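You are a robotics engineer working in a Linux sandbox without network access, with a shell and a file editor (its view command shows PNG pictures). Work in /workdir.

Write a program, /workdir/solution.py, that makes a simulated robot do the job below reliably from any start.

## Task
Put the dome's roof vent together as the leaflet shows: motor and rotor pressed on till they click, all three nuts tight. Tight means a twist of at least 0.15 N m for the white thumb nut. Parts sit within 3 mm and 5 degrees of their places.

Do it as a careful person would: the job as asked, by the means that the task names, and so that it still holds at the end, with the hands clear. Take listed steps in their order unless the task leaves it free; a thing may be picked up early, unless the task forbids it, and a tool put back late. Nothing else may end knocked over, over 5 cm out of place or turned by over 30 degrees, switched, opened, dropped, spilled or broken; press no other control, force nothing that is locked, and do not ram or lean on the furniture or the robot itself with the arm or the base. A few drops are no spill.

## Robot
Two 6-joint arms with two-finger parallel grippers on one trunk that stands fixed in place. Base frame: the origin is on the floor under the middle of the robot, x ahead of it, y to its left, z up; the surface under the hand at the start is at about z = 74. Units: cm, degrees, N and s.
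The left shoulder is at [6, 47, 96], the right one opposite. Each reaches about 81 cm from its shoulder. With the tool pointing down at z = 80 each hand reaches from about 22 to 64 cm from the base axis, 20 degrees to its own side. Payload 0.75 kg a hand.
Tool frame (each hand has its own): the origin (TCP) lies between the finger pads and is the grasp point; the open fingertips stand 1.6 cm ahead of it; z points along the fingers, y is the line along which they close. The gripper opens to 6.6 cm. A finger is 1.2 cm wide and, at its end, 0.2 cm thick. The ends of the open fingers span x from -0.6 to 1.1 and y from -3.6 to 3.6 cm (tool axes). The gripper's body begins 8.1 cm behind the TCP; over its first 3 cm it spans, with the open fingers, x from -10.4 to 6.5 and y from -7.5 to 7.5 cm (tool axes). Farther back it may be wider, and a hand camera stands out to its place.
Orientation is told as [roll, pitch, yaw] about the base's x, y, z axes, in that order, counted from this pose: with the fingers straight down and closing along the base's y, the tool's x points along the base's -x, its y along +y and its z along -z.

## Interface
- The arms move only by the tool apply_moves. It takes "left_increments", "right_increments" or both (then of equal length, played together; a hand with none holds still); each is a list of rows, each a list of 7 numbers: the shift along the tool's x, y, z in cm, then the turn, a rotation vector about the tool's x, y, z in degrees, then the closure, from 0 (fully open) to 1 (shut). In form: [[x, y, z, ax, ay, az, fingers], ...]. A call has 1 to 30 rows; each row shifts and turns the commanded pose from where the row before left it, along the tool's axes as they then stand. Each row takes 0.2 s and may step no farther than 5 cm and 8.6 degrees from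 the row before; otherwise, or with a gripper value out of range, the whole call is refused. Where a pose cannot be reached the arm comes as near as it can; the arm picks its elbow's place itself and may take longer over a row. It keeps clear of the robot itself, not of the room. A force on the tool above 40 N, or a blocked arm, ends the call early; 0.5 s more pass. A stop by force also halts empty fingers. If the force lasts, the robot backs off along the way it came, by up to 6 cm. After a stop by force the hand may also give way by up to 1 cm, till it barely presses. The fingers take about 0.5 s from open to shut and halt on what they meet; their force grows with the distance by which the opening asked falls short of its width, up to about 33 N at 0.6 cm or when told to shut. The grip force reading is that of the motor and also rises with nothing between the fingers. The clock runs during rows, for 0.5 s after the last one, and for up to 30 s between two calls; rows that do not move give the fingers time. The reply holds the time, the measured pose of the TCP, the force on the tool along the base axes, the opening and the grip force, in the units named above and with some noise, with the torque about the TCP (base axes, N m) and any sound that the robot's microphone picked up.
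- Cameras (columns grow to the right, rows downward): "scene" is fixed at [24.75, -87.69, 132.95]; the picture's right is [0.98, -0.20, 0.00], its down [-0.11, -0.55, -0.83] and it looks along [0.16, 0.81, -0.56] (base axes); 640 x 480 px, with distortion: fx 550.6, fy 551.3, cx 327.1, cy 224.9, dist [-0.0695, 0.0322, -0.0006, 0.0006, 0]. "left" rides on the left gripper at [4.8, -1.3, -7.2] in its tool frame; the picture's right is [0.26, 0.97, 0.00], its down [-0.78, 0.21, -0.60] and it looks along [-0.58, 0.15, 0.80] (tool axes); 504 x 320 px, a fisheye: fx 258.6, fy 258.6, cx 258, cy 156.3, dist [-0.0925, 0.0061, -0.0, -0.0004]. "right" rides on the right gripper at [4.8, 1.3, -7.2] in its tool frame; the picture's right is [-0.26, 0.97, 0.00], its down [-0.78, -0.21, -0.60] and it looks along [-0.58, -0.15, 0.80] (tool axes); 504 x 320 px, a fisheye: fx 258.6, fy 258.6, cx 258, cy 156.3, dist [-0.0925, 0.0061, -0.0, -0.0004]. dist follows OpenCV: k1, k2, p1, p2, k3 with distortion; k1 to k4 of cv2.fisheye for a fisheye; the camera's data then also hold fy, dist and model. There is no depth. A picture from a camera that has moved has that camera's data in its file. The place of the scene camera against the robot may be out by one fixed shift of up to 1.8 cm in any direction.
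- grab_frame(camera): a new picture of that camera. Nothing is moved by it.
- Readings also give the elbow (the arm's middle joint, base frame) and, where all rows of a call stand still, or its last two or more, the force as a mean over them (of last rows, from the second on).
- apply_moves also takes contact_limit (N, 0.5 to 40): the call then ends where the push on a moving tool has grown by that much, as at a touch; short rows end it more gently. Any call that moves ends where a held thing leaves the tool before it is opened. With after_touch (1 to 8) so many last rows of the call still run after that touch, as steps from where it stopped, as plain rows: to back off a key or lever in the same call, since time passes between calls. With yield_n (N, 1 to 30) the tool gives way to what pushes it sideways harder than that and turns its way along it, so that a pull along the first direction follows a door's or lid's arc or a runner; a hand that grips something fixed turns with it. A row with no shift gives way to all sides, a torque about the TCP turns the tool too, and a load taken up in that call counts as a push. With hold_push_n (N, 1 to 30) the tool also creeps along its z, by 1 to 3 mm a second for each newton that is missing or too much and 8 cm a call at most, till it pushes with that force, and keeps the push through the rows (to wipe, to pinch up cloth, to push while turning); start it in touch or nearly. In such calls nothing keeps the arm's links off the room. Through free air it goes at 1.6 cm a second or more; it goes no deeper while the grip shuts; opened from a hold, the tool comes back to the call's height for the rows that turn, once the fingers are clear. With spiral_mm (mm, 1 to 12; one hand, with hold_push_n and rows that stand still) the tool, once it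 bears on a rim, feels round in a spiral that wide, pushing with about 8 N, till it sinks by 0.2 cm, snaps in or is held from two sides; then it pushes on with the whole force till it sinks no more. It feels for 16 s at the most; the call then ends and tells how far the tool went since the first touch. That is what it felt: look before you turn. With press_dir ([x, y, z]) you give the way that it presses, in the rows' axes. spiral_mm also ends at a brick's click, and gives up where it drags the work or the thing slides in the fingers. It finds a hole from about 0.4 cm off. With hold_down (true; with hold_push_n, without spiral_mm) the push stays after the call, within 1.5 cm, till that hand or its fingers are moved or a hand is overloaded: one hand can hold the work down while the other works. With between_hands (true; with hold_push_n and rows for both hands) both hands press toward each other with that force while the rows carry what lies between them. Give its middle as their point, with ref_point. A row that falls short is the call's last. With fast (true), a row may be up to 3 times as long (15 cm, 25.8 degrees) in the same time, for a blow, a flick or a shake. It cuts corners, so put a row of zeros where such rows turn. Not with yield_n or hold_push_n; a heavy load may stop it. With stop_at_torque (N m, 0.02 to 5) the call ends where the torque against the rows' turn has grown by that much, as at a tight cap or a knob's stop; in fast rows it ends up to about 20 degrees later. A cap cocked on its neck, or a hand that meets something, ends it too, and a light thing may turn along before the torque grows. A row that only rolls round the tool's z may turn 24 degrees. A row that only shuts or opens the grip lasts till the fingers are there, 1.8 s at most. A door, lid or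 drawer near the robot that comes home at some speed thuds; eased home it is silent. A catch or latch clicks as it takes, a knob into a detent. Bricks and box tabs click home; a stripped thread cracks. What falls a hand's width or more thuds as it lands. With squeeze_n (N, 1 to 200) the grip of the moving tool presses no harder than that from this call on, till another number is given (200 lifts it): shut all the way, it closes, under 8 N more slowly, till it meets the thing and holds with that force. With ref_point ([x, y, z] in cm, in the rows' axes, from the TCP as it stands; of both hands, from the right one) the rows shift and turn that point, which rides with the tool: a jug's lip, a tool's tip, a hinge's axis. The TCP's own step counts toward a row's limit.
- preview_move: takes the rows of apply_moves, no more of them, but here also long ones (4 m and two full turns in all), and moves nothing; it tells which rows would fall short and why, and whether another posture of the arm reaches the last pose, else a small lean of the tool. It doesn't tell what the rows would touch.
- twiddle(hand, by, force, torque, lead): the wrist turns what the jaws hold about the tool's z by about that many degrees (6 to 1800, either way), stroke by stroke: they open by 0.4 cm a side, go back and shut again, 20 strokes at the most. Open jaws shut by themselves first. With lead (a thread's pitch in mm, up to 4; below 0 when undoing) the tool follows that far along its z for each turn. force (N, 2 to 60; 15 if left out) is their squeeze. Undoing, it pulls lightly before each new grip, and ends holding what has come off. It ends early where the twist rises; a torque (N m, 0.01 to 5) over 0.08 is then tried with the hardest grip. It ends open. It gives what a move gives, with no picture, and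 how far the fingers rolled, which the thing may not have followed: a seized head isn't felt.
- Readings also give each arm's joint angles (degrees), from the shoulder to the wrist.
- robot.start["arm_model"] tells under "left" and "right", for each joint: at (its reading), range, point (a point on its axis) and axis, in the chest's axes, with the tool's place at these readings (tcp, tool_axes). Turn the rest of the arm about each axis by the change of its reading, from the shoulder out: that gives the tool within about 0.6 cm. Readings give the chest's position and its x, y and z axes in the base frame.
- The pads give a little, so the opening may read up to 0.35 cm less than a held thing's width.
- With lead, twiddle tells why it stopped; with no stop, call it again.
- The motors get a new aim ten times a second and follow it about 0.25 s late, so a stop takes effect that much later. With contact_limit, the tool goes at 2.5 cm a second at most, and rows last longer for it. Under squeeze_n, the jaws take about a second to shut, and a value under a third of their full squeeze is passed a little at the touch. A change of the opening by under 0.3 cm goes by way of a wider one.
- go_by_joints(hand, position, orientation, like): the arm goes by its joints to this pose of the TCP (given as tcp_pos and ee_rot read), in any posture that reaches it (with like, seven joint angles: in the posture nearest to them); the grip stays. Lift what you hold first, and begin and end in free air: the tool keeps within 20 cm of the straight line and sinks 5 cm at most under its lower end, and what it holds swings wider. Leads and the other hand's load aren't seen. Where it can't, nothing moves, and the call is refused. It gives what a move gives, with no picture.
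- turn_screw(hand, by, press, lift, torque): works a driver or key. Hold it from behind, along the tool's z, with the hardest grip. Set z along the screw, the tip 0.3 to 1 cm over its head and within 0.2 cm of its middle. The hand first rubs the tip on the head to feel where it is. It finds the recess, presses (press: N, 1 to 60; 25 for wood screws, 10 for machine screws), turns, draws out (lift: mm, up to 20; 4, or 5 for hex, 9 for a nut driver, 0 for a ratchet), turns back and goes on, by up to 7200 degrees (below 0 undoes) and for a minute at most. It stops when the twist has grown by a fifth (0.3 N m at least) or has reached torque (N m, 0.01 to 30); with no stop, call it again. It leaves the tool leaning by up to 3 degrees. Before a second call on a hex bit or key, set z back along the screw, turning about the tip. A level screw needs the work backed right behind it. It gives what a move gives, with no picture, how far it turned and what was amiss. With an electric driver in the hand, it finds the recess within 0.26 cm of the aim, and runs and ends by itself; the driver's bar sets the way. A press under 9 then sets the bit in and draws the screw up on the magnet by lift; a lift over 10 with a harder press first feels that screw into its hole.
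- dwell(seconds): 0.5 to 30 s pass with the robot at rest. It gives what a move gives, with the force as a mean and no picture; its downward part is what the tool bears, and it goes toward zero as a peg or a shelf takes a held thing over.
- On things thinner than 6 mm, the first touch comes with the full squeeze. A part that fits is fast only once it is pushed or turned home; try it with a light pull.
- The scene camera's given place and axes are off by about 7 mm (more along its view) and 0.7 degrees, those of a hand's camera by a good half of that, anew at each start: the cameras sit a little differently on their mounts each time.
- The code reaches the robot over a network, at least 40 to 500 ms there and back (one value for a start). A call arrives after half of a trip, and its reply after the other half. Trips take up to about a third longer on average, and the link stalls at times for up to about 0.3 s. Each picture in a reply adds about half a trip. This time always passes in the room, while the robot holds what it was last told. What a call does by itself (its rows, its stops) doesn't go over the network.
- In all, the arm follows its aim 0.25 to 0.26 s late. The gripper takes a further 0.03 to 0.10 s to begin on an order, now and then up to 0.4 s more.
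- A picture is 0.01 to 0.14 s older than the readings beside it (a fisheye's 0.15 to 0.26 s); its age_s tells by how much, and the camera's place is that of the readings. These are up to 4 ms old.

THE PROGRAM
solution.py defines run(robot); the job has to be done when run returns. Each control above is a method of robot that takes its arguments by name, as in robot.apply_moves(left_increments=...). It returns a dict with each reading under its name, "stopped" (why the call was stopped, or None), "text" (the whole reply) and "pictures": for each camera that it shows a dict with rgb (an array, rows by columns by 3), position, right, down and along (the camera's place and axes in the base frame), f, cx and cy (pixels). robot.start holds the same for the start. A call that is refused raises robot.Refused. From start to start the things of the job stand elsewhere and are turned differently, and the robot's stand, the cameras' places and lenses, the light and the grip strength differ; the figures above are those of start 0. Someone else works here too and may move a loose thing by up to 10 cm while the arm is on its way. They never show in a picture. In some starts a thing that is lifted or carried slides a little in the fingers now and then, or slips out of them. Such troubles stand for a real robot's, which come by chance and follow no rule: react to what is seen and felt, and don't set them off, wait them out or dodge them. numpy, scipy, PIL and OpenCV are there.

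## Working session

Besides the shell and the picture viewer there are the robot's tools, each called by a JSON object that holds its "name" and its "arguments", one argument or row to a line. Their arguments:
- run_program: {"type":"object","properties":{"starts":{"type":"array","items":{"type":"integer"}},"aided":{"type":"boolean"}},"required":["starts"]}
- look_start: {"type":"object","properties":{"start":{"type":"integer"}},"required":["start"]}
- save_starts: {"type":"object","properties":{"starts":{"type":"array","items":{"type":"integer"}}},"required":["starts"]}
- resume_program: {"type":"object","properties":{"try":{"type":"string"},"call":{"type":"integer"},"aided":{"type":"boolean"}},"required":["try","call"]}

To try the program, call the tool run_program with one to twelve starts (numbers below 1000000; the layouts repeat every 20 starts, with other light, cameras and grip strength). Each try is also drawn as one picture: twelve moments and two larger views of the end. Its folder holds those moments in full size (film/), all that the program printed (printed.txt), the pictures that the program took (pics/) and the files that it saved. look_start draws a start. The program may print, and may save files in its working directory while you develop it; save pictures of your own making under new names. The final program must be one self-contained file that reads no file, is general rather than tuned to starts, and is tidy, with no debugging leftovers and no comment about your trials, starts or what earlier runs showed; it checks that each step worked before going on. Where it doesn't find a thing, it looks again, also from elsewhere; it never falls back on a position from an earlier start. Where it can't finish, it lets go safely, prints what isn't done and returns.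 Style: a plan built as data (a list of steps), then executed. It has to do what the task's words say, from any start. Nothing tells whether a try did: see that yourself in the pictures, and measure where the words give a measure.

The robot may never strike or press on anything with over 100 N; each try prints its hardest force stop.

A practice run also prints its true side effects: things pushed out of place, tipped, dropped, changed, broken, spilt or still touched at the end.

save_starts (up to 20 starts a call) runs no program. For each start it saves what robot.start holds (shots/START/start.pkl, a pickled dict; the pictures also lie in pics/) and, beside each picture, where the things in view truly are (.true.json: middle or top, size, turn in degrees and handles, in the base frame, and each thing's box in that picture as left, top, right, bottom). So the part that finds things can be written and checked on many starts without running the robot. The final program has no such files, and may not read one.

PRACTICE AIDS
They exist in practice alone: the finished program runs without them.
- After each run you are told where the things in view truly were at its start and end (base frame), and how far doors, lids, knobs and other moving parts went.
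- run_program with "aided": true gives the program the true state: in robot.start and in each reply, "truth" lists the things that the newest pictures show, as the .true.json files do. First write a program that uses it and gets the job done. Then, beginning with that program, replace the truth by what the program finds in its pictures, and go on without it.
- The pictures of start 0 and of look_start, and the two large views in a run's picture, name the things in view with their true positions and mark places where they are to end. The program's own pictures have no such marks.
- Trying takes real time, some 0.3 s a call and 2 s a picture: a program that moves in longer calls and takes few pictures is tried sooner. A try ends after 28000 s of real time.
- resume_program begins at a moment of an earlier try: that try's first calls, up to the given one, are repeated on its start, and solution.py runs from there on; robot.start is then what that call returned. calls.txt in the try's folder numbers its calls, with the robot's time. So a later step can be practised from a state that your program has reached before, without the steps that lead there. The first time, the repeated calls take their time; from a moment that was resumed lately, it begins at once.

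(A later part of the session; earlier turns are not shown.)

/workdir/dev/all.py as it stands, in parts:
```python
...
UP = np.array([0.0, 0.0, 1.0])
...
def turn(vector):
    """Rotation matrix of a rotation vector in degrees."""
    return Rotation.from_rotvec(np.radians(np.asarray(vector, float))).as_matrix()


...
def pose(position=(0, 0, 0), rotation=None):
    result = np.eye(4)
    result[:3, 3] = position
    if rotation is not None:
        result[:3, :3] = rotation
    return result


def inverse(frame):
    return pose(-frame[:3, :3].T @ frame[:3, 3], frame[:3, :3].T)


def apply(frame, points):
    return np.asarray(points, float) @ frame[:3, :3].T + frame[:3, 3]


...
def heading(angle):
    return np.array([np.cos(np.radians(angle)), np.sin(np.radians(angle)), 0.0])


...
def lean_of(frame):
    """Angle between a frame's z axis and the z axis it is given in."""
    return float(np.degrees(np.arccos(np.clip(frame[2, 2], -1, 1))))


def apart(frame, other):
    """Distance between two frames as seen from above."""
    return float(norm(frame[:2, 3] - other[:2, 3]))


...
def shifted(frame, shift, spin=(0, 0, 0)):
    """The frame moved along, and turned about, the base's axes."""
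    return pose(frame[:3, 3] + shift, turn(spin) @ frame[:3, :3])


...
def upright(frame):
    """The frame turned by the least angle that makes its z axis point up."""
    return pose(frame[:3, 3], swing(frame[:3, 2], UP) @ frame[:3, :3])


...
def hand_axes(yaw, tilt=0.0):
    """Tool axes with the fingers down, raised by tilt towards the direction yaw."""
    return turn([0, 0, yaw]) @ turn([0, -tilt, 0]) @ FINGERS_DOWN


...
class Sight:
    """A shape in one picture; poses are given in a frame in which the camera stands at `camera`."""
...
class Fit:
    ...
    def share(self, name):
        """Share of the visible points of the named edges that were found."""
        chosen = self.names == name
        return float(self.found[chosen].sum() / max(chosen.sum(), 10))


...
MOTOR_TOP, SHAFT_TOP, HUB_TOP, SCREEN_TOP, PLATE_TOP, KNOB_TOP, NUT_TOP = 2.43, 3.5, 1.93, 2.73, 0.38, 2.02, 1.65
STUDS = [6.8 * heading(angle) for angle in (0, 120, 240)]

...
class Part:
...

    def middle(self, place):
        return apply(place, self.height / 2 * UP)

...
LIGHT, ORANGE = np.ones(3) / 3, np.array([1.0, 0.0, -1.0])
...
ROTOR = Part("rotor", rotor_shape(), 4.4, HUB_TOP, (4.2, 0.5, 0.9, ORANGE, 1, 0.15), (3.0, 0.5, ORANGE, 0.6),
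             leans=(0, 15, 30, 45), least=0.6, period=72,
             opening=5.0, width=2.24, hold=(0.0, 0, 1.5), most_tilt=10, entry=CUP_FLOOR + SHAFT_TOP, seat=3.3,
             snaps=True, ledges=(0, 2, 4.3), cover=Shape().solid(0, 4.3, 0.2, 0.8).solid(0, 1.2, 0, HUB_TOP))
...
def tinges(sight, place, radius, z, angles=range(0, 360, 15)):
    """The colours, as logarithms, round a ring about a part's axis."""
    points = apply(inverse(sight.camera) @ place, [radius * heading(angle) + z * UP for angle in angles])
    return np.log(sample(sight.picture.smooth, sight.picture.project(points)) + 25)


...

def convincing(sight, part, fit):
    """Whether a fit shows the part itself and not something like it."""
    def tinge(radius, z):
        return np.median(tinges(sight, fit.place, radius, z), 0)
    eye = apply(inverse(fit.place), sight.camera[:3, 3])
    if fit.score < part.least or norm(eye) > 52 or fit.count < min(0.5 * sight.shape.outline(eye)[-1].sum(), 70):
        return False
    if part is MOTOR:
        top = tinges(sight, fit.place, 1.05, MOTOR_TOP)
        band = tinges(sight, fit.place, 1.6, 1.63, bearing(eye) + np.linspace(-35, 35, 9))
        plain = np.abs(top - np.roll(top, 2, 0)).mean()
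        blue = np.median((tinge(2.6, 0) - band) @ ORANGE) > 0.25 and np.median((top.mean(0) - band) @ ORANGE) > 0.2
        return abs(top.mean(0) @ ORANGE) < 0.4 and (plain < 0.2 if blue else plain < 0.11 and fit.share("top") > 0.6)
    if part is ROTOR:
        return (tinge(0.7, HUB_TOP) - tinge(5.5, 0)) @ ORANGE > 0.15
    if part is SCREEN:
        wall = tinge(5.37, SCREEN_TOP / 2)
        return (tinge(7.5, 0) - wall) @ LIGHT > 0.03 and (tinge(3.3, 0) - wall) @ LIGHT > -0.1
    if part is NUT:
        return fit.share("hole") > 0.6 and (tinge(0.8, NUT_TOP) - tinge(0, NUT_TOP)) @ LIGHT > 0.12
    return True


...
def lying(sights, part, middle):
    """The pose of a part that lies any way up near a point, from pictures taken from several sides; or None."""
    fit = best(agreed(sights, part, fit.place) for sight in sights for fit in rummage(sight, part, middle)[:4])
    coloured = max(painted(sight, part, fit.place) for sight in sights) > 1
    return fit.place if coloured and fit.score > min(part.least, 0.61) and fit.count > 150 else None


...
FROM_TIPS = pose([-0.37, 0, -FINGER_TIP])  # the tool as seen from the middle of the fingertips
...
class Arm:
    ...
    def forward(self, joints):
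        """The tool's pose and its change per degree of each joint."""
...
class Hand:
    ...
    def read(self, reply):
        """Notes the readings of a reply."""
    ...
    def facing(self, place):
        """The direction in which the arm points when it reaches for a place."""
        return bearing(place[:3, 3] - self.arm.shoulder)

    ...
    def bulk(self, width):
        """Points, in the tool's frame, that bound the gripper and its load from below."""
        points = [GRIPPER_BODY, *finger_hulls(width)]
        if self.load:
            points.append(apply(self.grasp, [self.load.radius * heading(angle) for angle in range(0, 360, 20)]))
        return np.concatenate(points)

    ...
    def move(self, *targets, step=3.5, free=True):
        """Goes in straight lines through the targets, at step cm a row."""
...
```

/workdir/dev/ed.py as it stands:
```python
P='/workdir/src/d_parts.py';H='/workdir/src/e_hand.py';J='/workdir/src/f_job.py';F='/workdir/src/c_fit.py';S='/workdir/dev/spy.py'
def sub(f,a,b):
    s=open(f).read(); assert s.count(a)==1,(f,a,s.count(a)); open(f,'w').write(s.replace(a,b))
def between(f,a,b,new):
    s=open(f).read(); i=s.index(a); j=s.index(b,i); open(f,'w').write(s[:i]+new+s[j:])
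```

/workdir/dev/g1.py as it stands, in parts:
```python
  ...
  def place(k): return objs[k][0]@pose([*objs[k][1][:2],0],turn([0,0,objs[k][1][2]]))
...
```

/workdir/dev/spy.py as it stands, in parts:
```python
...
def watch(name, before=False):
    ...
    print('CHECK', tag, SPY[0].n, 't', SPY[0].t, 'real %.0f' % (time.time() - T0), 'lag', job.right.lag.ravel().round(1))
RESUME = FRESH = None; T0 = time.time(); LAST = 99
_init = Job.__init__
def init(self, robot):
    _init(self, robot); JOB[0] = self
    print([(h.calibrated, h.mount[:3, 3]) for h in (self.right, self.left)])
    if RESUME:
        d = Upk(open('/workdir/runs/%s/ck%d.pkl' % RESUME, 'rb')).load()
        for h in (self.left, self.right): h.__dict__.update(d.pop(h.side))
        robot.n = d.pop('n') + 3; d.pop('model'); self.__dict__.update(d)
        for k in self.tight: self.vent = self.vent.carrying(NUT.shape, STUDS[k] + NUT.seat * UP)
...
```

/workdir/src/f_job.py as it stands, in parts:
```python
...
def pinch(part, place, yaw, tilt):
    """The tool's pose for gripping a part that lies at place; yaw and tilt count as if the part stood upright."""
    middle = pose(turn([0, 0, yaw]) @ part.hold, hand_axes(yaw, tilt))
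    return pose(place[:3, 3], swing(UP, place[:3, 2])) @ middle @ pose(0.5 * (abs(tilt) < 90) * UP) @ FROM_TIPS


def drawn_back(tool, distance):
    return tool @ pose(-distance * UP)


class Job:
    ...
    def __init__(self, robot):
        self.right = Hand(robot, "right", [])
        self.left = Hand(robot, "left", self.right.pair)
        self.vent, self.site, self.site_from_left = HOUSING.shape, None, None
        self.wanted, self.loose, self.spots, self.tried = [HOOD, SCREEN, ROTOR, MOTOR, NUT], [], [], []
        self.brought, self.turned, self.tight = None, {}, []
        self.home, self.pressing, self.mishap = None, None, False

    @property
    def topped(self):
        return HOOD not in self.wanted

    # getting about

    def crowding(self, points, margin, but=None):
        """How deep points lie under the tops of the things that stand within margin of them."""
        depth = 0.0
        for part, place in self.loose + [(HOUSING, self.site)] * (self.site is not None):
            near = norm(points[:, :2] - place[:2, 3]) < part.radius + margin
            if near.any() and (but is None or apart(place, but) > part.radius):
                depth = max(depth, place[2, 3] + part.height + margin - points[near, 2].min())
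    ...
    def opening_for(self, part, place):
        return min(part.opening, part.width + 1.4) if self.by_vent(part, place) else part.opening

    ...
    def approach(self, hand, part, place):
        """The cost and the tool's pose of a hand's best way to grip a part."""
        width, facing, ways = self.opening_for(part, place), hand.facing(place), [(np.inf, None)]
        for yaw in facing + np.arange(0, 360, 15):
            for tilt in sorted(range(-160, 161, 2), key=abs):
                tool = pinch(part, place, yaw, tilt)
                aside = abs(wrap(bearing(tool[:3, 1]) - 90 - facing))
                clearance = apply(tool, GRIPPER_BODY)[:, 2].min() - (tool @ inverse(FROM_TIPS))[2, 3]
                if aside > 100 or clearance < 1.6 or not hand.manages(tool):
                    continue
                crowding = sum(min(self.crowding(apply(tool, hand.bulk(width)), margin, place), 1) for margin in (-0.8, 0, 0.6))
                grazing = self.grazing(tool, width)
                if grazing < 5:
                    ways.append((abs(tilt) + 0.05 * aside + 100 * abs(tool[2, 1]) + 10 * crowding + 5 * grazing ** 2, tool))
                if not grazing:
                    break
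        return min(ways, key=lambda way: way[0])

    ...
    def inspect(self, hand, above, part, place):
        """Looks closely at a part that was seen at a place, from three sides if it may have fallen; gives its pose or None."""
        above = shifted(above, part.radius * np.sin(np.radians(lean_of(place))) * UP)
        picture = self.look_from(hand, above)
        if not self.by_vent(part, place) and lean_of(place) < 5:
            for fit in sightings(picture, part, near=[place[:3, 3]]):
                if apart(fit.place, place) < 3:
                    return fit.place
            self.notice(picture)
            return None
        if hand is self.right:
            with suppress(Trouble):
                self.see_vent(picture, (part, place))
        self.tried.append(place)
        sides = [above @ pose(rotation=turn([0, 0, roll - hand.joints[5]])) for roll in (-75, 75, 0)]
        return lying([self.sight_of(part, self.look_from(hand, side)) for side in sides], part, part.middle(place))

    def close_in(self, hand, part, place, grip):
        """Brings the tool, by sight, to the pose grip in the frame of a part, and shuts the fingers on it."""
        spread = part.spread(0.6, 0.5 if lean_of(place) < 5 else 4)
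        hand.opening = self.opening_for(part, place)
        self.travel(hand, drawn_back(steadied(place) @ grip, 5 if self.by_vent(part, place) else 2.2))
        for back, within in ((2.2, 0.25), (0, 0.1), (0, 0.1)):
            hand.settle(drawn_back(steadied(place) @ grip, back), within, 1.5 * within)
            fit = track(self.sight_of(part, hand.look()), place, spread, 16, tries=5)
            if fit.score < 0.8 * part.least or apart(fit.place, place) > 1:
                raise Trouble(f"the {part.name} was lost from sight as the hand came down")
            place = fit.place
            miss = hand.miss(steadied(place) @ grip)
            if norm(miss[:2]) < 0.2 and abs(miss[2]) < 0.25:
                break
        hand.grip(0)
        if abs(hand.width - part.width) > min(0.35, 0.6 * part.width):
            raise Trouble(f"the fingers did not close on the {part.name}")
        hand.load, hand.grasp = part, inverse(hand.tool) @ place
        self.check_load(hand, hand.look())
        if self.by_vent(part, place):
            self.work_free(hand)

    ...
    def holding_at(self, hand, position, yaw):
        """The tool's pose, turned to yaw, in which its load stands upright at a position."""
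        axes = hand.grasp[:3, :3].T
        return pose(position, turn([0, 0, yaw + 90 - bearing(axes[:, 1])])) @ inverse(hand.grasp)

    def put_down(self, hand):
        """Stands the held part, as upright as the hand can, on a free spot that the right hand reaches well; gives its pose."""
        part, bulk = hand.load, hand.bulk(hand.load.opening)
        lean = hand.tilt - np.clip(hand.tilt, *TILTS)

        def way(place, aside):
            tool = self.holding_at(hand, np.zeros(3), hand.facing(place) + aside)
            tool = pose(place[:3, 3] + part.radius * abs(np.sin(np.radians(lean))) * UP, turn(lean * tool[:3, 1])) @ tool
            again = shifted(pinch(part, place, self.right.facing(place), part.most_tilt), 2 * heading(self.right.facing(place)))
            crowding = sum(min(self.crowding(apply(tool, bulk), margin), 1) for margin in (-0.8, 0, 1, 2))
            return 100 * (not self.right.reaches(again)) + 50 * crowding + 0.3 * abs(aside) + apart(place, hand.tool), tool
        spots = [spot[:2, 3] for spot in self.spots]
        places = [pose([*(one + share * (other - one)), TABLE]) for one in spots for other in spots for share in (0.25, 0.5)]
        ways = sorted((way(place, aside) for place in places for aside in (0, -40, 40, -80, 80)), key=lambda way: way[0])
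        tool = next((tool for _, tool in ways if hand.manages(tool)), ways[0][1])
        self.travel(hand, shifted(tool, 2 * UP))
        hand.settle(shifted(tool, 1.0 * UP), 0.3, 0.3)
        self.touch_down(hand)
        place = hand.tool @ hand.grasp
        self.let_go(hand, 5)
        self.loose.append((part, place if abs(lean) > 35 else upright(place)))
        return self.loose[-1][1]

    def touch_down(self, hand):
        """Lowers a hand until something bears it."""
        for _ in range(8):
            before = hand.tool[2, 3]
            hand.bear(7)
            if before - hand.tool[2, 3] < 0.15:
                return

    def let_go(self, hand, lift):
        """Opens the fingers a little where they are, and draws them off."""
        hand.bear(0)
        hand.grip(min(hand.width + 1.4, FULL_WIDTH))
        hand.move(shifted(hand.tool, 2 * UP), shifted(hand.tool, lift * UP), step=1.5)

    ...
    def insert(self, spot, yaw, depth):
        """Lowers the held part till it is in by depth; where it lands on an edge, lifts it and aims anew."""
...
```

View /workdir/pics/b.png

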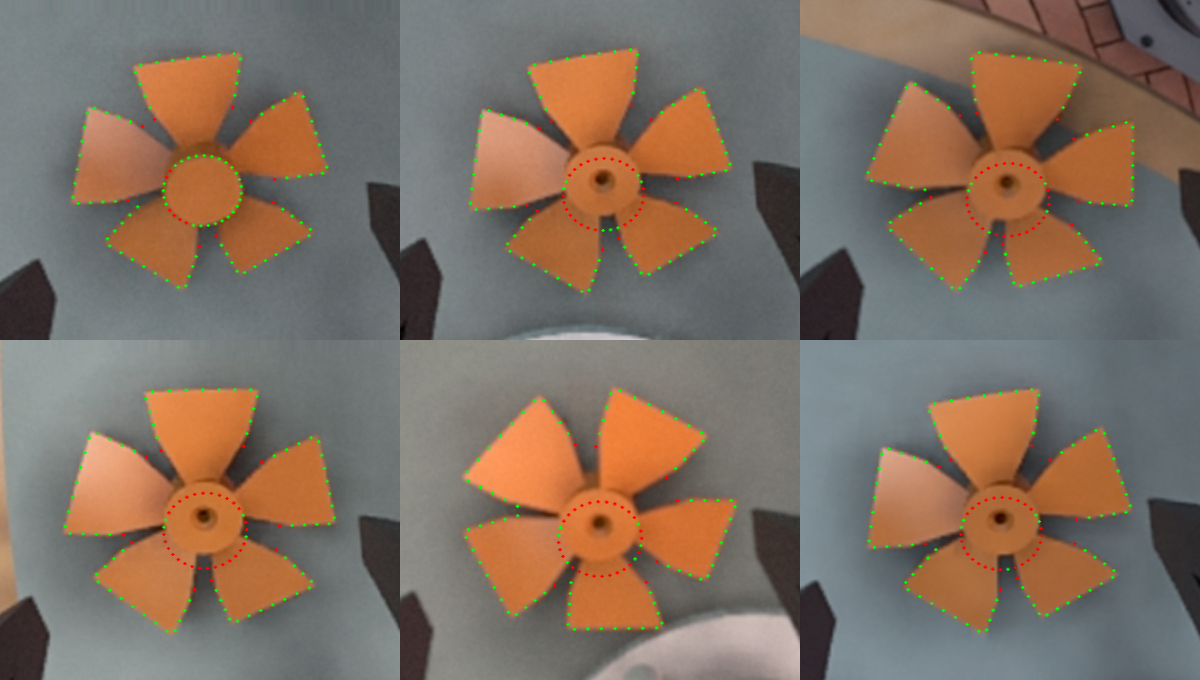

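```bash
cd /workdir && cat > /tmp/e4.py <<'EOF'
import sys; sys.path.insert(0,'/workdir/dev')
from ed import *
sub(P,'''def convincing(''','''def way_up(sight, part, fit):
    """The pose of a fitted part; a rotor, whose blades look alike from both sides, is upside down if it shows its bore."""
    over = fit.place @ pose(1.05 * UP, turn([180, 0, 0]))
    bore = np.max((tinges(sight, over, 0.8, 0).mean(0) - tinges(sight, over, 0.15, 0)) @ LIGHT) > 0.3
    return over if part is ROTOR and bore and fit.share("hub") < 0.45 else fit.place


def upturned(part, place):
    return part is ROTOR and lean_of(place) > 90


def span(part, place):
    """The width of the fingers when they hold a part that lay at a place."""
    return BLADE_WIDTH if upturned(part, place) else part.width


def convincing(''')
sub(P,'''STUDS = [6.8''','''BLADE_END, BLADE_WIDTH = (4.0, 0, 0.5), 3.15
STUDS = [6.8''')
sub(P,'''    return fit.place if coloured and''','''    return way_up(sights[-1], part, fit) if coloured and''')
sub(J,'''                if apart(fit.place, place) < 3:
                    return fit.place''','''                if apart(fit.place, place) < 3:
                    return way_up(Sight(picture, part.shape), part, fit)''')
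sub(J,'''def drawn_back(''','''def grips(part, place, facing):
    """For each side from which a part can be gripped, the tool's poses in the order of their tilt."""
    if upturned(part, place):
        blades = [place @ pose(rotation=turn([0, 0, yaw])) @ pose(BLADE_END) for yaw in range(0, 360, 72)]
        return [[blade @ pose(rotation=hand_axes(180, tilt)) @ pose(0.9 * UP) @ FROM_TIPS for tilt in range(130, 165, 3)]
                for blade in blades]
    tilts = sorted(range(-160, 161, 2), key=abs)
    return [[pinch(part, place, facing + yaw, tilt) for tilt in tilts] for yaw in range(0, 360, 15)]


def drawn_back(''')
sub(J,'''        for yaw in facing + np.arange(0, 360, 15):
            for tilt in sorted(range(-160, 161, 2), key=abs):
                tool = pinch(part, place, yaw, tilt)
''','''        for side in grips(part, place, facing):
            for tool in side:
''')
sub(J,'''                    ways.append((abs(tilt) + 0.05 * aside + 100 * abs(tool[2, 1]) + 10 * crowding + 5 * grazing ** 2, tool))''',
'''                    askew = 180 - lean_of(inverse(place) @ tool) + 100 * abs(tool[2, 1])
                    ways.append((askew + 0.05 * aside + 10 * crowding + 5 * grazing ** 2, tool))''')
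sub(J,'''min(part.opening, part.width + 1.4)''','''min(part.opening, span(part, place) + 1.4)''')
sub(J,'''        if abs(hand.width - part.width) > min(0.35, 0.6 * part.width):''','''        if abs(hand.width - span(part, place)) > min(0.35, 0.6 * part.width):''')
sub(J,'''            tool = self.holding_at(hand, np.zeros(3), hand.facing(place) + aside)
            tool = pose(place[:3, 3] + part.radius * abs(np.sin(np.radians(lean))) * UP, turn(lean * tool[:3, 1])) @ tool
''','''            edge = np.sign(lean) * part.radius * heading(hand.facing(place) + aside)
            tool = self.holding_at(hand, -edge, hand.facing(place) + aside)
            tool = pose(place[:3, 3] + edge, turn(lean * tool[:3, 1])) @ tool
''')
sub(J,'''            crowding = sum(min(self.crowding(apply(tool, bulk), margin), 1) for margin in (-0.8, 0, 1, 2))''',
'''            points = np.concatenate([apply(tool, bulk), apply(place, part.rim)])
            crowding = sum(min(self.crowding(points, margin), 1) for margin in (-0.8, 0, 1, 2))''')
sub(H,'''apply(self.grasp, [self.load.radius * heading(angle) for angle in range(0, 360, 20)])''','''apply(self.grasp, self.load.rim)''')
sub(P,'''    def middle(self, place):''','''    @property
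    def rim(self):
        return [self.radius * heading(angle) for angle in range(0, 360, 20)]

    def middle(self, place):''')
between(J,'''        place = hand.tool @ hand.grasp
        self.let_go(hand, 5)''','''    def touch_down''','''        place = self.tip_back(hand, lean) if part is ROTOR and lean > 60 else hand.tool @ hand.grasp
        self.let_go(hand, 5)
        self.loose.append((part, place if lean_of(place) > 35 else upright(place)))
        return self.loose[-1][1]

    def tip_back(self, hand, lean):
        """Lowers a rotor that stands on edge nearly flat, letting its blade swivel in the fingers; gives where it will lie."""
        held, axis = hand.tool @ hand.grasp, hand.tool[:3, 1]
        across = 2 * (hand.tool[:3, 3] - held[:3, 3])
        shifts = [turn(-angle * axis) @ across - across - 0.3 * UP for angle in np.linspace(0, lean - 25, 8)]
        hand.move(*[shifted(hand.tool, shift) for shift in shifts], step=0.5, free=False)
        return upright(shifted(held, (turn(-lean * axis) @ across - across) / 2))

''')
sub(S,'''        robot.n = d.pop('n')''','''        for h in (self.left, self.right) * STALE:
            h.read(robot.start); h.command, h.adrift, h.opening = h.arm.forward(h.joints)[0], True, h.width
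        robot.n = d.pop('n')''')
sub(S,'RESUME = FRESH = None;','RESUME = FRESH = None; STALE = 0;')
EOF
python3 /tmp/e4.py; sed -i 's/across = 2 \* (hand.tool\[:3, 3\] - held\[:3, 3\])/across = 2 * ROTOR.radius * unit(hand.tool[:3, 3] - held[:3, 3])/' src/f_job.py
cat > dev/opt.py <<'EOF'
ATTEMPTS = 3; LAST = 2; STALE = 1; RESUME = ('052_start260', 2)
watch('tip_back'); watch('touch_down')
EOF
python3 dev/build.py spy.py opt.py;  dev/c.sh 052_start252 "DROP motor" "no motor" 230 | head -40;  dev/c.sh 052_start256 "DROP motor" "== press the rot" 200 | head -32
```

```text
DROP motor 21 7/11 [43.8 -15.9 79.9] t0
press the motor into its cup till it clicks: the motor left the fingers
> 21 38.8 recover
 24 overlook True 0.80/385 TRUE [48.2 -14.1 77.8] y-90 t0 b[0.1 0.1 0.3 0.3]
 26 sits [0. -0. 0.75] y0.0 t[0. -0.] 0.74/342 TRUE [43.8 -15.9 79.9] y-123 t0 | [48.2 -14.1 77.8] y-90 t0 
press the motor into its cup till it clicks: the fingers did not close on the motor
> 40 58.1 recover
 45 overlook True 0.80/393 TRUE [48.2 -14.1 77.8] y-90 t0 b[0.1 0. 0.2 0.3]
 47 sits 0.77/358 TRUE [43.8 -15.9 79.9] y-123 t0 | [48.2 -14.1 77.8] y-90 t0 
 leads ['[54.2 -32.6 76.6] t120'] TRUE motor [43.8 -15.9 79.9] y-123 t0
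 leads ['[44.3 -14.9 77.3] t157'] TRUE motor [43.8 -15.9 79.9] y-123 t0
 leads ['[50.6 6. 76.1] t137' '[45.4 -16.7 76. ] t152' '[29.5 -5.8 76.1] t24' '[46.3 5.2 76.7] t122' '[45.5 3.7 77.8] t120' '[53.8 -35.4 75.7] t126' '[33.8 0.8 75.6] t153' '[45.2 -30.9 76.1] t35' '[49.9 2. 75.5] t132' '[50.8 9.6 7
> 73 147.6 take motor [44.21 -15.53 78.95] y46.2 t[2.8 21.8]
 approach right lean 0 cost 7 aside 45 handlean 0 tilt -0 graze 1
 81 inspect [43.68 -15.65 80.29] y104.6 t[6.4 3.5] 0.81/327 a0.65/272/t173/p1.2 a0.58/276/t155/p1.1 a0.63/273/t175/p1.9 a0.60/263/t155/p1.1 TRUE [43.8 -15.9 79.9] y-123 t0 | [48.2 -14.1 77.8] y-90 t0 
 approach right lean 173 cost 154 aside -67 handlean 44 tilt -140 graze 0
 90 comes_along False 0.69/70 0.79/223 0.27/190 G [-0.93 -0.06 0.19] [35.9 0.7] TRUE [41.6 -14.7 83.0] y-123 t1 | [48.2 -14.1 77.8] y-90 t0 
 90 close_in 0.69/70 0.79/223 0.27/190 G [-0.93 -0.06 0.19] [35.9 0.7] TRUE [41.6 -14.7 83.0] y-123 t1 | [48.2 -14.1 77.8] y-90 t0 
> 90 214.7 put_down right
> 97 229.4 take motor [32.99 -14.5 76.02] y-125.8 t[35.2 -42.4]
 105 inspect [33.92 -16.34 75.51] y39.2 t[-36.5 44.2] 0.90/159 a0.74/330/t90/p5.1 a0.74/330/t90/p5.1 a0.74/330/t89/p5.1 TRUE [33.0 -15.1 75.6] y41 t90 | [48.2 -14.1 77.8] y-90 t0 
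 approach right lean 89 cost 67 aside -98 handlean 42 tilt -48 graze 0
 114 close_in 0.75/105 0.69/101 0.81/57 G [-0.97 -0.17 2.89] [37. 3.5] TRUE [33.1 -15.0 75.7] y40 t90 | [48.2 -14.1 77.8] y-90 t0 
> 114 268.5 put_down right
> 122 283.7 take motor [31.05 -12.9 74.18] y139.5 t[0. 0.]
 124 inspect [30.94 -12.85 73.97] y-0.0 t[0.2 0.1] r0.72 r0.51 r0.63 r0.54 r0.52 r0.52 r0.54 r0.72 TRUE [31.1 -12.9 75.7] y154 t0 | [48.2 -14.1 77.8] y-90 t0 
 132 close_in 0.73/106 0.81/106 0.85/78 G [0.48 0.02 2.82] [-0.4 -0.3] TRUE [31.1 -12.9 75.7] y154 t0 | [48.2 -14.1 77.8] y-90 t0 
 ! 133 299.1 apply_moves {'stopped': 'stopped in row 13 (right hand): the held thing left the tool
press the motor into its cup till it clicks: the motor left the fingers
> 133 299.1 recover
 139 overlook True 0.84/395 TRUE [48.3 -14.0 77.8] y-90 t0 b[0.1 -0. 0.2 0.3]
 141 sits 0.84/353 TRUE [50.8 -12.9 76.1] y99 t87 | [48.3 -14.0 77.8] y-90 t0 
 leads [] TRUE motor [50.8 -12.9 76.1] y99 t87
> 151 340.7 take motor [29.66 -6.43 73.99] y0.0 t[-0. -0.]
 153 inspect MANY TRUE [50.8 -12.9 76.1] y99 t87 | [48.3 -14.0 77.8] y-90 t0 
 leads [] TRUE motor [50.8 -12.9 76.1] y99 t87
 leads ['[29.3 -4.8 75.3] t119' '[50.7 5.1 76.1] t144' '[46.4 5.3 76.6] t120' '[44.8 -31.3 76.3] t35' '[47.6 0.4 75.1] t122' '[53.8 -35.3 75.7] t140' '[33.9 1. 75.6] t151' '[50.2 9.5 76.7] t155' '[49.9 7. 74.3] t133' '[33.5 8.2 75
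> 170 392.1 take motor [28.19 -5.9 76.16] y-67.5 t[35.5 35.1]
 178 inspect 0.87/344 TRUE [50.8 -12.9 76.1] y99 t87 | [48.3 -14.0 77.8] y-90 t0 
> 178 438.5 take motor [43.91 -30.75 74.85] y6.5 t[28.1 -17. ]
DROP motor 23 10/13 [35.9 -16.6 75.6] t90
press the motor into its cup till it clicks: the motor left the fingers
> 23 35.3 recover
 26 overlook True 0.86/380 TRUE [48.2 -14.2 77.8] y-90 t0 b[-0.1 -0.1 1.1 -0.9]
 28 sits 0.83/322 r0.61 TRUE [35.9 -16.6 75.6] y-81 t90 | [48.2 -14.2 77.8] y-90 t0 
 leads [] TRUE motor [35.9 -16.6 75.6] y-81 t90
 leads [] TRUE motor [35.9 -16.6 75.6] y-81 t90
 leads ['[35.6 -15.9 75.9] t89' '[50.6 6.5 75.6] t41' '[50.3 3.5 75.7] t147' '[45.1 6. 77. ] t60' '[46.7 8.9 75.4] t145' '[45.7 -35.3 76. ] t126' '[46.6 -30.4 76.4] t33' '[35.6 -3.8 75.9] t152' '[30.6
> 54 112.4 take motor [33.88 -16.27 75.86] y-65.4 t[56. 11.9]
 62 inspect [34.36 -16.48 75.49] y-76.1 t[56.2 11.1] 0.84/276 a0.74/311/t90/p5.5 a0.74/309/t90/p5.5 a0.74/309/t90/p5.5 TRUE [35.9 -16.6 75.6] y-81 t90 | [48.2 -14.2 77.8] y-90 t0 
 approach right lean 90 cost 102 aside -36 handlean 30 tilt 60 graze 0
 80 close_in 0.77/112 0.62/110 0.69/110 0.76/76 G [2.1 0.1 1.92] [-49.1 -1. ] TRUE [35.9 -16.7 75.6] y-82 t90 | [48.2 -14.2 77.8] y-90 t0 
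> 80 178.2 put_down right
 ! 81 181.4 apply_moves {'stopped': 'stopped in row 9 (right hand): the held thing left the tool
press the motor into its cup till it clicks: the motor left the fingers
> 81 181.4 recover
 87 overlook True 0.86/389 TRUE [48.2 -14.2 77.8] y-90 t0 b[-0.1 -0.2 1.1 -0.7]
 89 sits 0.85/325 r0.62 TRUE [36.0 -16.5 75.7] y-69 t0 | [48.2 -14.2 77.8] y-90 t0 
 leads [] TRUE motor [36.0 -16.5 75.7] y-69 t0
> 93 203.3 take motor [35.74 -15.85 73.97] y-0.0 t[0. -0.]
 95 inspect [36.16 -16.03 73.87] y0.0 t[0.2 0.1] r0.68 r0.59 r0.57 r0.68 r0.56 r0.55 TRUE [36.0 -16.5 75.7] y-69 t0 | [48.2 -14.2 77.8] y-90 t0 
 108 close_in 0.85/106 0.89/105 0.85/104 0.89/79 G [0.46 -0. 2.97] [-0.4 0.2] TRUE [36.0 -16.4 75.8] y-69 t0 | [48.2 -14.2 77.8] y-90 t0 
> 109 220.9 insert [0. 0. 0.] 32.42 0.25
 110 gauge [0.17 -0.26 9.05] y119.3 t[-1. 0.2] 0.88/79 0.85/220 G [0.47 0.01 2.91] [-0.2 0.2] TRUE [47.8 -14.2 84.6] y-68 t1 | [48.2 -14.2 77.8] y-90 t0 
 112 gauge [0.11 0. 2.99] y119.3 t[0. 0.5] 0.84/77 0.79/211 G [0.5 0.03 2.82] [-0.2 0. ] TRUE [48.2 -14.3 78.4] y-68 t0 | [48.2 -14.2 77.8] y-90 t0 
 115 gauge [-0.04 0.05 1.66] y119.3 t[0. -0.2] 0.86/77 0.77/192 G [0.49 0.03 2.82] [-0.1 -0. ] TRUE [48.3 -14.1 77.4] y-68 t0 | [48.2 -14.2 77.8] y-90 t0 
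 119 gauge [-0.02 0.01 2. ] y119.2 t[-0.1 -0.1] 0.86/77 0.77/199 G [0.49 0.02 2.83] [-0.1 0. ] TRUE [48.3 -14.1 77.8] y-68 t0 | [48.2 -14.2 77.8] y-90 t0 
 121 gauge [-0.16 0.02 1.65] y119.2 t[0.1 -0.2] 0.84/70 0.78/195 G [0.48 0.01 2.83] [0. 0.2] TRUE [48.3 -14.1 77.3] y-68 t0 | [48.2 -14.2 77.8] y-90 t0 
 123 gauge [0.12 -0.05 2.38] y119.2 t[-0.6 0.4] 0.90/77 0.77/203 G [0.5 0.03 2.82] [-0.1 0.1] TRUE [48.1 -14.3 78.0] y-68 t0 | [48.2 -14.2 77.8] y-90 t0 
 127 gauge [-0.11 0.04 2.1 ] y119.1 t[0.3 0. ] 0.88/77 0.77/201 G [0.49 0.03 2.82] [-0.1 0. ] TRUE [48.3 -14.1 77.7] y-68 t0 | [48.2 -14.2 77.8] y-90 t0 
 129 gauge [-0.01 -0.04 2.09] y119.2 t[-0.1 0.2] 0.86/77 0.77/201 G [0.49 0.02 2.84] [-0.1 0.1] TRUE [48.2 -14.2 77.8] y-68 t0 | [48.2 -14.2 77.8] y-90 t0 
 131 gauge [-0.02 -0. 1.55] y119.2 t[-0.2 -0.2] 0.86/72 0.76/198 G [0.5 0. 2.82] [-0.2 0.5] TRUE [48.2 -14.2 77.2] y-68 t0 | [48.2 -14.2 77.8] y-90 t0 
```

{"name": "resume_program", "arguments": {
  "try": "052_start260",
  "call": 122,
  "aided": true
}}

```text
start 260: the program ran to its end; ended at 569 s after 143 calls; force stops 0; side effects: wv rotor is still touched; picture: runs/053_start260/film.png
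truly, at the start (base frame, cm): vent housing middle [48.2, -14.2, 77.8], turned -90.0 degrees; insect screen middle [51.8, -35.2, 75.4], turned -86.0 degrees; solar hood middle [50.7, 5.8, 75.0], turned -90.0 degrees; fan motor middle [29.8, -17.8, 75.7], turned -105.0 degrees; fan rotor middle [36.7, -31.1, 75.0], turned -90.0 degrees; white thumb nut middle [29.5, 3.2, 74.8], turned -123.0 degrees; white thumb nut middle [28.7, -9.0, 74.8], turned -67.0 degrees; white thumb nut middle [34.9, -5.3, 74.8], turned -82.0 degrees; brass post middle [35.7, -59.2, 79.8], turned -90.0 degrees; brass post middle [40.7, -59.2, 79.8], turned -90.0 degrees; green mosaic pane middle [54.7, -52.9, 79.4], turned 0.0 degrees; vent leaflet middle [72.0, -31.2, 87.3], turned -90.0 degrees
truly, at the end (base frame, cm): vent housing middle [48.2, -14.2, 77.8], turned -90.0 degrees; insect screen middle [51.8, -35.2, 75.4], turned -86.0 degrees; solar hood middle [50.7, 5.8, 75.0], turned -90.0 degrees; fan motor middle [48.2, -14.2, 76.5], turned -107.0 degrees; fan rotor middle [30.5, -0.5, 78.6], turned 51.0 degrees; white thumb nut middle [29.6, 2.8, 74.8], turned -122.0 degrees; white thumb nut middle [28.7, -9.0, 74.8], turned -67.0 degrees; white thumb nut middle [34.9, -5.3, 74.8], turned -82.0 degrees; brass post middle [35.7, -59.2, 79.8], turned -90.0 degrees; brass post middle [40.7, -59.2, 79.8], turned -90.0 degrees; brass post middle [35.7, -64.2, 79.8], turned -90.0 degrees; brass post middle [40.7, -64.2, 79.8], turned -90.0 degrees; green mosaic pane middle [54.7, -52.9, 79.4], turned 0.0 degrees; yellow mosaic pane middle [54.7, -56.5, 79.4], turned 0.0 degrees; post holder middle [38.2, -64.2, 74.9], turned -90.0 degrees; brass post middle [35.7, -69.2, 79.8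], turned -90.0 degrees
truly, parts that move: dome door turns from 0 (shut) to 95 (open) degrees: 0 at the start, 0 to 0 on the way, 0 at the end
press the rotor onto the shaft till it clicks: the rotor left the fingers
Not done: press the rotor onto the shaft till it clicks; set the screen on its ledge; set the hood on the studs; start the first n
 real 647 cpu 147
```

```bash
cd /workdir && ls runs | tail -8 && ls runs/053_start260 && tail -c 6000 runs/053_start260/out.txt; wc -l src/*.py; cat dev/opt.py
```

```text
052_start254
052_start255
052_start256
052_start257
052_start258
052_start259
052_start260
053_start260
calls.txt
ck2.pkl
film
film.png
joints.pkl
log.pkl
moves.txt
out.txt
pics
printed.txt
solution.py
4 inspect  r0.91 0.92/277 0.53/264 0.53/264 r0.61 r0.60 r0.77  TRUE [29.5, 13.4, 75.0] y51 t180 | [48.2, -14.2, 77.8] y-90 t0 
   147 notice  n[36.6 -9.1] h[50.6  5.8] s[ 51.  -35.3] n[28.3 -8.5] n[34.6 -4.9] n[29.5  3.4]   
   149 notice  n[36.6 -9.1] h[50.6  5.8] n[34.6 -4.9] s[ 52.  -35.3] n[29.4 -8.4] n[30.6  3.5]   
   151 notice  n[36.6 -9.1] h[50.6  5.8] n[29.4 -8.4] s[ 51.8 -34.9] n[35.5 -4.5] n[30.4  3.7]   
   153 notice  n[36.6 -9.1] n[29.4 -8.4] h[50.7  6.2] s[ 51.2 -34.7] r[29.8 15.1] n[29.7  3.8] n[34.8 -4.4]   
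> 153 266.5 take rotor [29.82 15.1  74.45] y-22.5 t[-0.  0.]
   156 notice  n[36.6 -9.1] n[29.4 -8.4] s[ 51.2 -34.7] n[29.7  3.8] n[34.8 -4.4] h[51.1  4.7]   
   156 inspect  r0.91 0.92/273 0.55/265 0.56/264 r0.70 r0.59 r0.52 r0.61  TRUE [29.5, 13.4, 75.0] y51 t180 | [48.2, -14.2, 77.8] y-90 t0 
   159 notice  n[36.6 -9.1] n[29.7  3.8] h[51.   5.8] s[ 51.3 -35.2] n[34.9 -4.9] n[28.6 -8.5]   
   161 notice  n[36.6 -9.1] s[ 51.3 -35.2] n[28.6 -8.5] h[50.5  6. ] n[34.4 -4.7] n[29.3  3.6]   
   163 notice  n[36.6 -9.1] n[28.6 -8.5] n[34.4 -4.7] n[29.3  3.6] h[51.2  6. ] s[ 51.5 -35. ]   
   166 notice  n[36.6 -9.1] n[28.6 -8.5] n[34.4 -4.7] n[29.3  3.6] s[ 51.5 -35. ] h[51.1  3.7] r[29.8 10.7] n[ 29.9 -12.5] n[30.3 -0.1]   
> 166 300.2 take rotor [29.82 10.75 74.64] y-18.7 t[-0. -0.]
   168 notice  n[36.6 -9.1] n[28.6 -8.5] n[34.4 -4.7] n[29.3  3.6] s[ 51.5 -35. ] n[ 29.9 -12.5] h[50.7  4.7] n[30.   0.7]   
   168 inspect  r0.90 0.94/152 r0.67 r0.84 r0.63 r0.51 r0.64  TRUE [29.5, 13.4, 75.0] y51 t180 | [48.2, -14.2, 77.8] y-90 t0 
   170 notice  n[28.6 -8.5] n[34.4 -4.7] n[29.3  3.6] s[ 51.5 -35. ] n[30.   0.7] h[51.6  4.2] n[36.2 -7.8] n[ 30.  -11.8]   
   leads [] TRUE rotor [29.5, 13.4, 75.0] y51 t180
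   leads ['[29.7 10.7 75.8] t8', '[19.9  6.9 75.6] t41'] TRUE rotor [29.5, 13.4, 75.0] y51 t180
> 173 316.7 take rotor [29.84 10.72 74.87] y-18.9 t[-8.  -1.3]
   182 inspect [29.47 11.64 76.37] y-19.1 t[ 2.3 -3.4] a0.69/351/t4/p1.3 a0.69/351/t4/p1.3 a0.69/351/t4/p1.3  TRUE [29.5, 13.4, 75.0] y51 t180 | [48.2, -14.2, 77.8] y-90 t0 
   approach left lean 176 cost 148 aside -35 handlean 35 tilt 142 graze 0
   184 close_in RAISED 0.21/86  TRUE [34.8, 10.4, 75.0] y51 t180 | [48.2, -14.2, 77.8] y-90 t0 
press the rotor onto the shaft till it clicks: the rotor was lost from sight as the hand came down
> 184 376.7 recover
> 184 376.7 let_go left 5
   190 overlook True 0.78/478  TRUE [48.2, -14.2, 77.8] y-90 t0 b[-0.  -0.1  2.7 -0.9]
   192 notice  n[34.4 -4.7] s[ 51.5 -35. ] n[30.   0.7] h[51.6  4.2] n[36.2 -7.8] n[ 30.  -11.8] n[30.1  3.5] n[28.9 -8.4]   
   194 notice  n[30.   0.7] n[36.2 -7.8] n[ 30.  -11.8] h[50.6  5.9] s[ 51.  -35.2] n[28.3 -8.4] n[34.6 -4.8] n[29.5  3.4]   
   196 notice  n[30.   0.7] n[36.2 -7.8] n[ 30.  -11.8] h[50.6  5.9] n[34.6 -4.8] s[ 52.1 -35.2] n[29.4 -8.4] n[30.6  3.5]   
   198 notice  n[30.   0.7] n[36.2 -7.8] n[ 30.  -11.8] h[50.6  5.9] n[29.4 -8.4] s[ 51.9 -34.8] n[35.5 -4.4] n[30.4  3.9]   
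   200 notice  n[30.   0.7] n[36.2 -7.8] n[ 30.  -11.8] n[29.4 -8.4] h[50.8  6.3] s[ 51.1 -34.7] r[35.1 11.9] n[34.7 -4.3] n[29.6  3.8]   
> 200 410.4 take rotor [35.11 11.88 74.49] y-22.7 t[-0.  0.]
   203 notice  n[30.   0.7] n[36.2 -7.8] n[ 30.  -11.8] n[29.4 -8.4] s[ 51.1 -34.7] n[34.7 -4.3] n[29.6  3.8] h[51.1  4.6]   
   203 inspect  r0.92 0.93/277 r0.64 r0.53  TRUE [34.8, 10.4, 75.0] y51 t180 | [48.2, -14.2, 77.8] y-90 t0 
   206 notice  n[30.   0.7] n[36.2 -7.8] n[ 30.  -11.8] n[29.6  3.8] h[51.   5.8] s[ 51.2 -35.1] n[35.  -4.8] n[28.6 -8.5]   
   208 notice  n[30.   0.7] n[36.2 -7.8] n[ 30.  -11.8] s[ 51.2 -35.1] n[28.6 -8.5] h[50.5  6.1] r[34.9 11.3] n[34.4 -4.6] n[29.3  3.6]   
> 208 432.9 take rotor [34.91 11.31 74.81] y-22.5 t[-0.  0.]
   211 notice  n[30.   0.7] n[36.2 -7.8] n[ 30.  -11.8] s[ 51.2 -35.1] n[28.6 -8.5] n[34.4 -4.6] n[29.3  3.6] h[51.1  4.6]   
   211 inspect  r0.92 0.93/268 r0.56 r0.63  TRUE [34.8, 10.4, 75.0] y51 t180 | [48.2, -14.2, 77.8] y-90 t0 
   214 notice  n[30.   0.7] n[36.2 -7.8] n[ 30.  -11.8] n[28.6 -8.5] n[34.4 -4.6] n[29.3  3.6] h[51.2  6. ] s[ 51.5 -35. ]   
   217 notice  n[36.2 -7.8] n[28.6 -8.5] n[34.4 -4.6] n[29.3  3.6] s[ 51.5 -35. ] h[51.1  3.8] n[ 29.8 -12.4] n[30.2  0. ]   
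   219 notice  n[28.6 -8.5] n[34.4 -4.6] n[29.3  3.6] s[ 51.5 -35. ] n[30.2  0. ] h[51.6  4.2] r[35.6  8.3] n[ 30.  -11.8] n[36.2 -7.8]   
> 219 462.3 take rotor [35.65  8.34 74.22] y-19.6 t[0. 0.]
   221 notice  n[28.6 -8.5] n[34.4 -4.6] n[29.3  3.6] s[ 51.5 -35. ] n[30.2  0. ] n[ 30.  -11.8] n[36.2 -7.8] h[50.9  4.6]   
   221 inspect  r0.91 0.93/188 0.60/258 r0.53 r0.56 r0.63 r0.72 r0.51  TRUE [34.8, 10.4, 75.0] y51 t180 | [48.2, -14.2, 77.8] y-90 t0 
   leads ['[35.6 11.3 74.2] t45'] TRUE rotor [34.8, 10.4, 75.0] y51 t180
   leads ['[35.6  8.4 76. ] t7', '[35.1 11.3 76.2] t1'] TRUE rotor [34.8, 10.4, 75.0] y51 t180
> 224 475.8 take rotor [35.7   8.26 75.01] y-19.1 t[-3.6  6.3]
   233 inspect [34.92  8.78 76.38] y-19.1 t[ 2.7 -3.2] a0.70/349/t4/p1.5 a0.63/349/t5/p1.5 a0.69/349/t4/p1.5 a0.69/349/t4/p1.5  TRUE [34.8, 10.4, 75.0] y51 t180 | [48.2, -14.2, 77.8] y-90 t0 
   approach left lean 176 cost 161 aside -38 handlean 23 tilt 154 graze 0
   248 close_in  0.80/75 0.76/74 0.76/75 0.71/69  TRUE [34.9, 10.4, 75.1] y53 t180 | [48.2, -14.2, 77.8] y-90 t0 
> 248 554.0 put_down left
   253 touch_down    TRUE [48.2, -14.2, 77.8] y-90 t0 
   ! 254 568.7 apply_moves {'stopped': 'stopped in row 21 (left hand): the held thing left the tool; the commanded pose is now the measured one'}
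   254 tip_back RAISED   TRUE [29.6, 2.8, 74.8] y-122 t0 | [48.2, -14.2, 77.8] y-90 t0 
press the rotor onto the shaft till it clicks: the rotor left the fingers
Not done: press the rotor onto the shaft till it clicks; set the screen on its ledge; set the hood on the studs; start the first nut; tighten the first nut; start the second nut; tighten the second nut; start the third nut; tighten the third nut; turn the vent back to how it stood; take the hands clear
  108 src/a_geometry.py
   56 src/b_picture.py
  206 src/c_fit.py
  320 src/d_parts.py
  300 src/e_hand.py
  834 src/f_job.py
 1824 total
ATTEMPTS = 3; LAST = 2; STALE = 1; RESUME = ('052_start260', 2)
watch('tip_back'); watch('touch_down')
```

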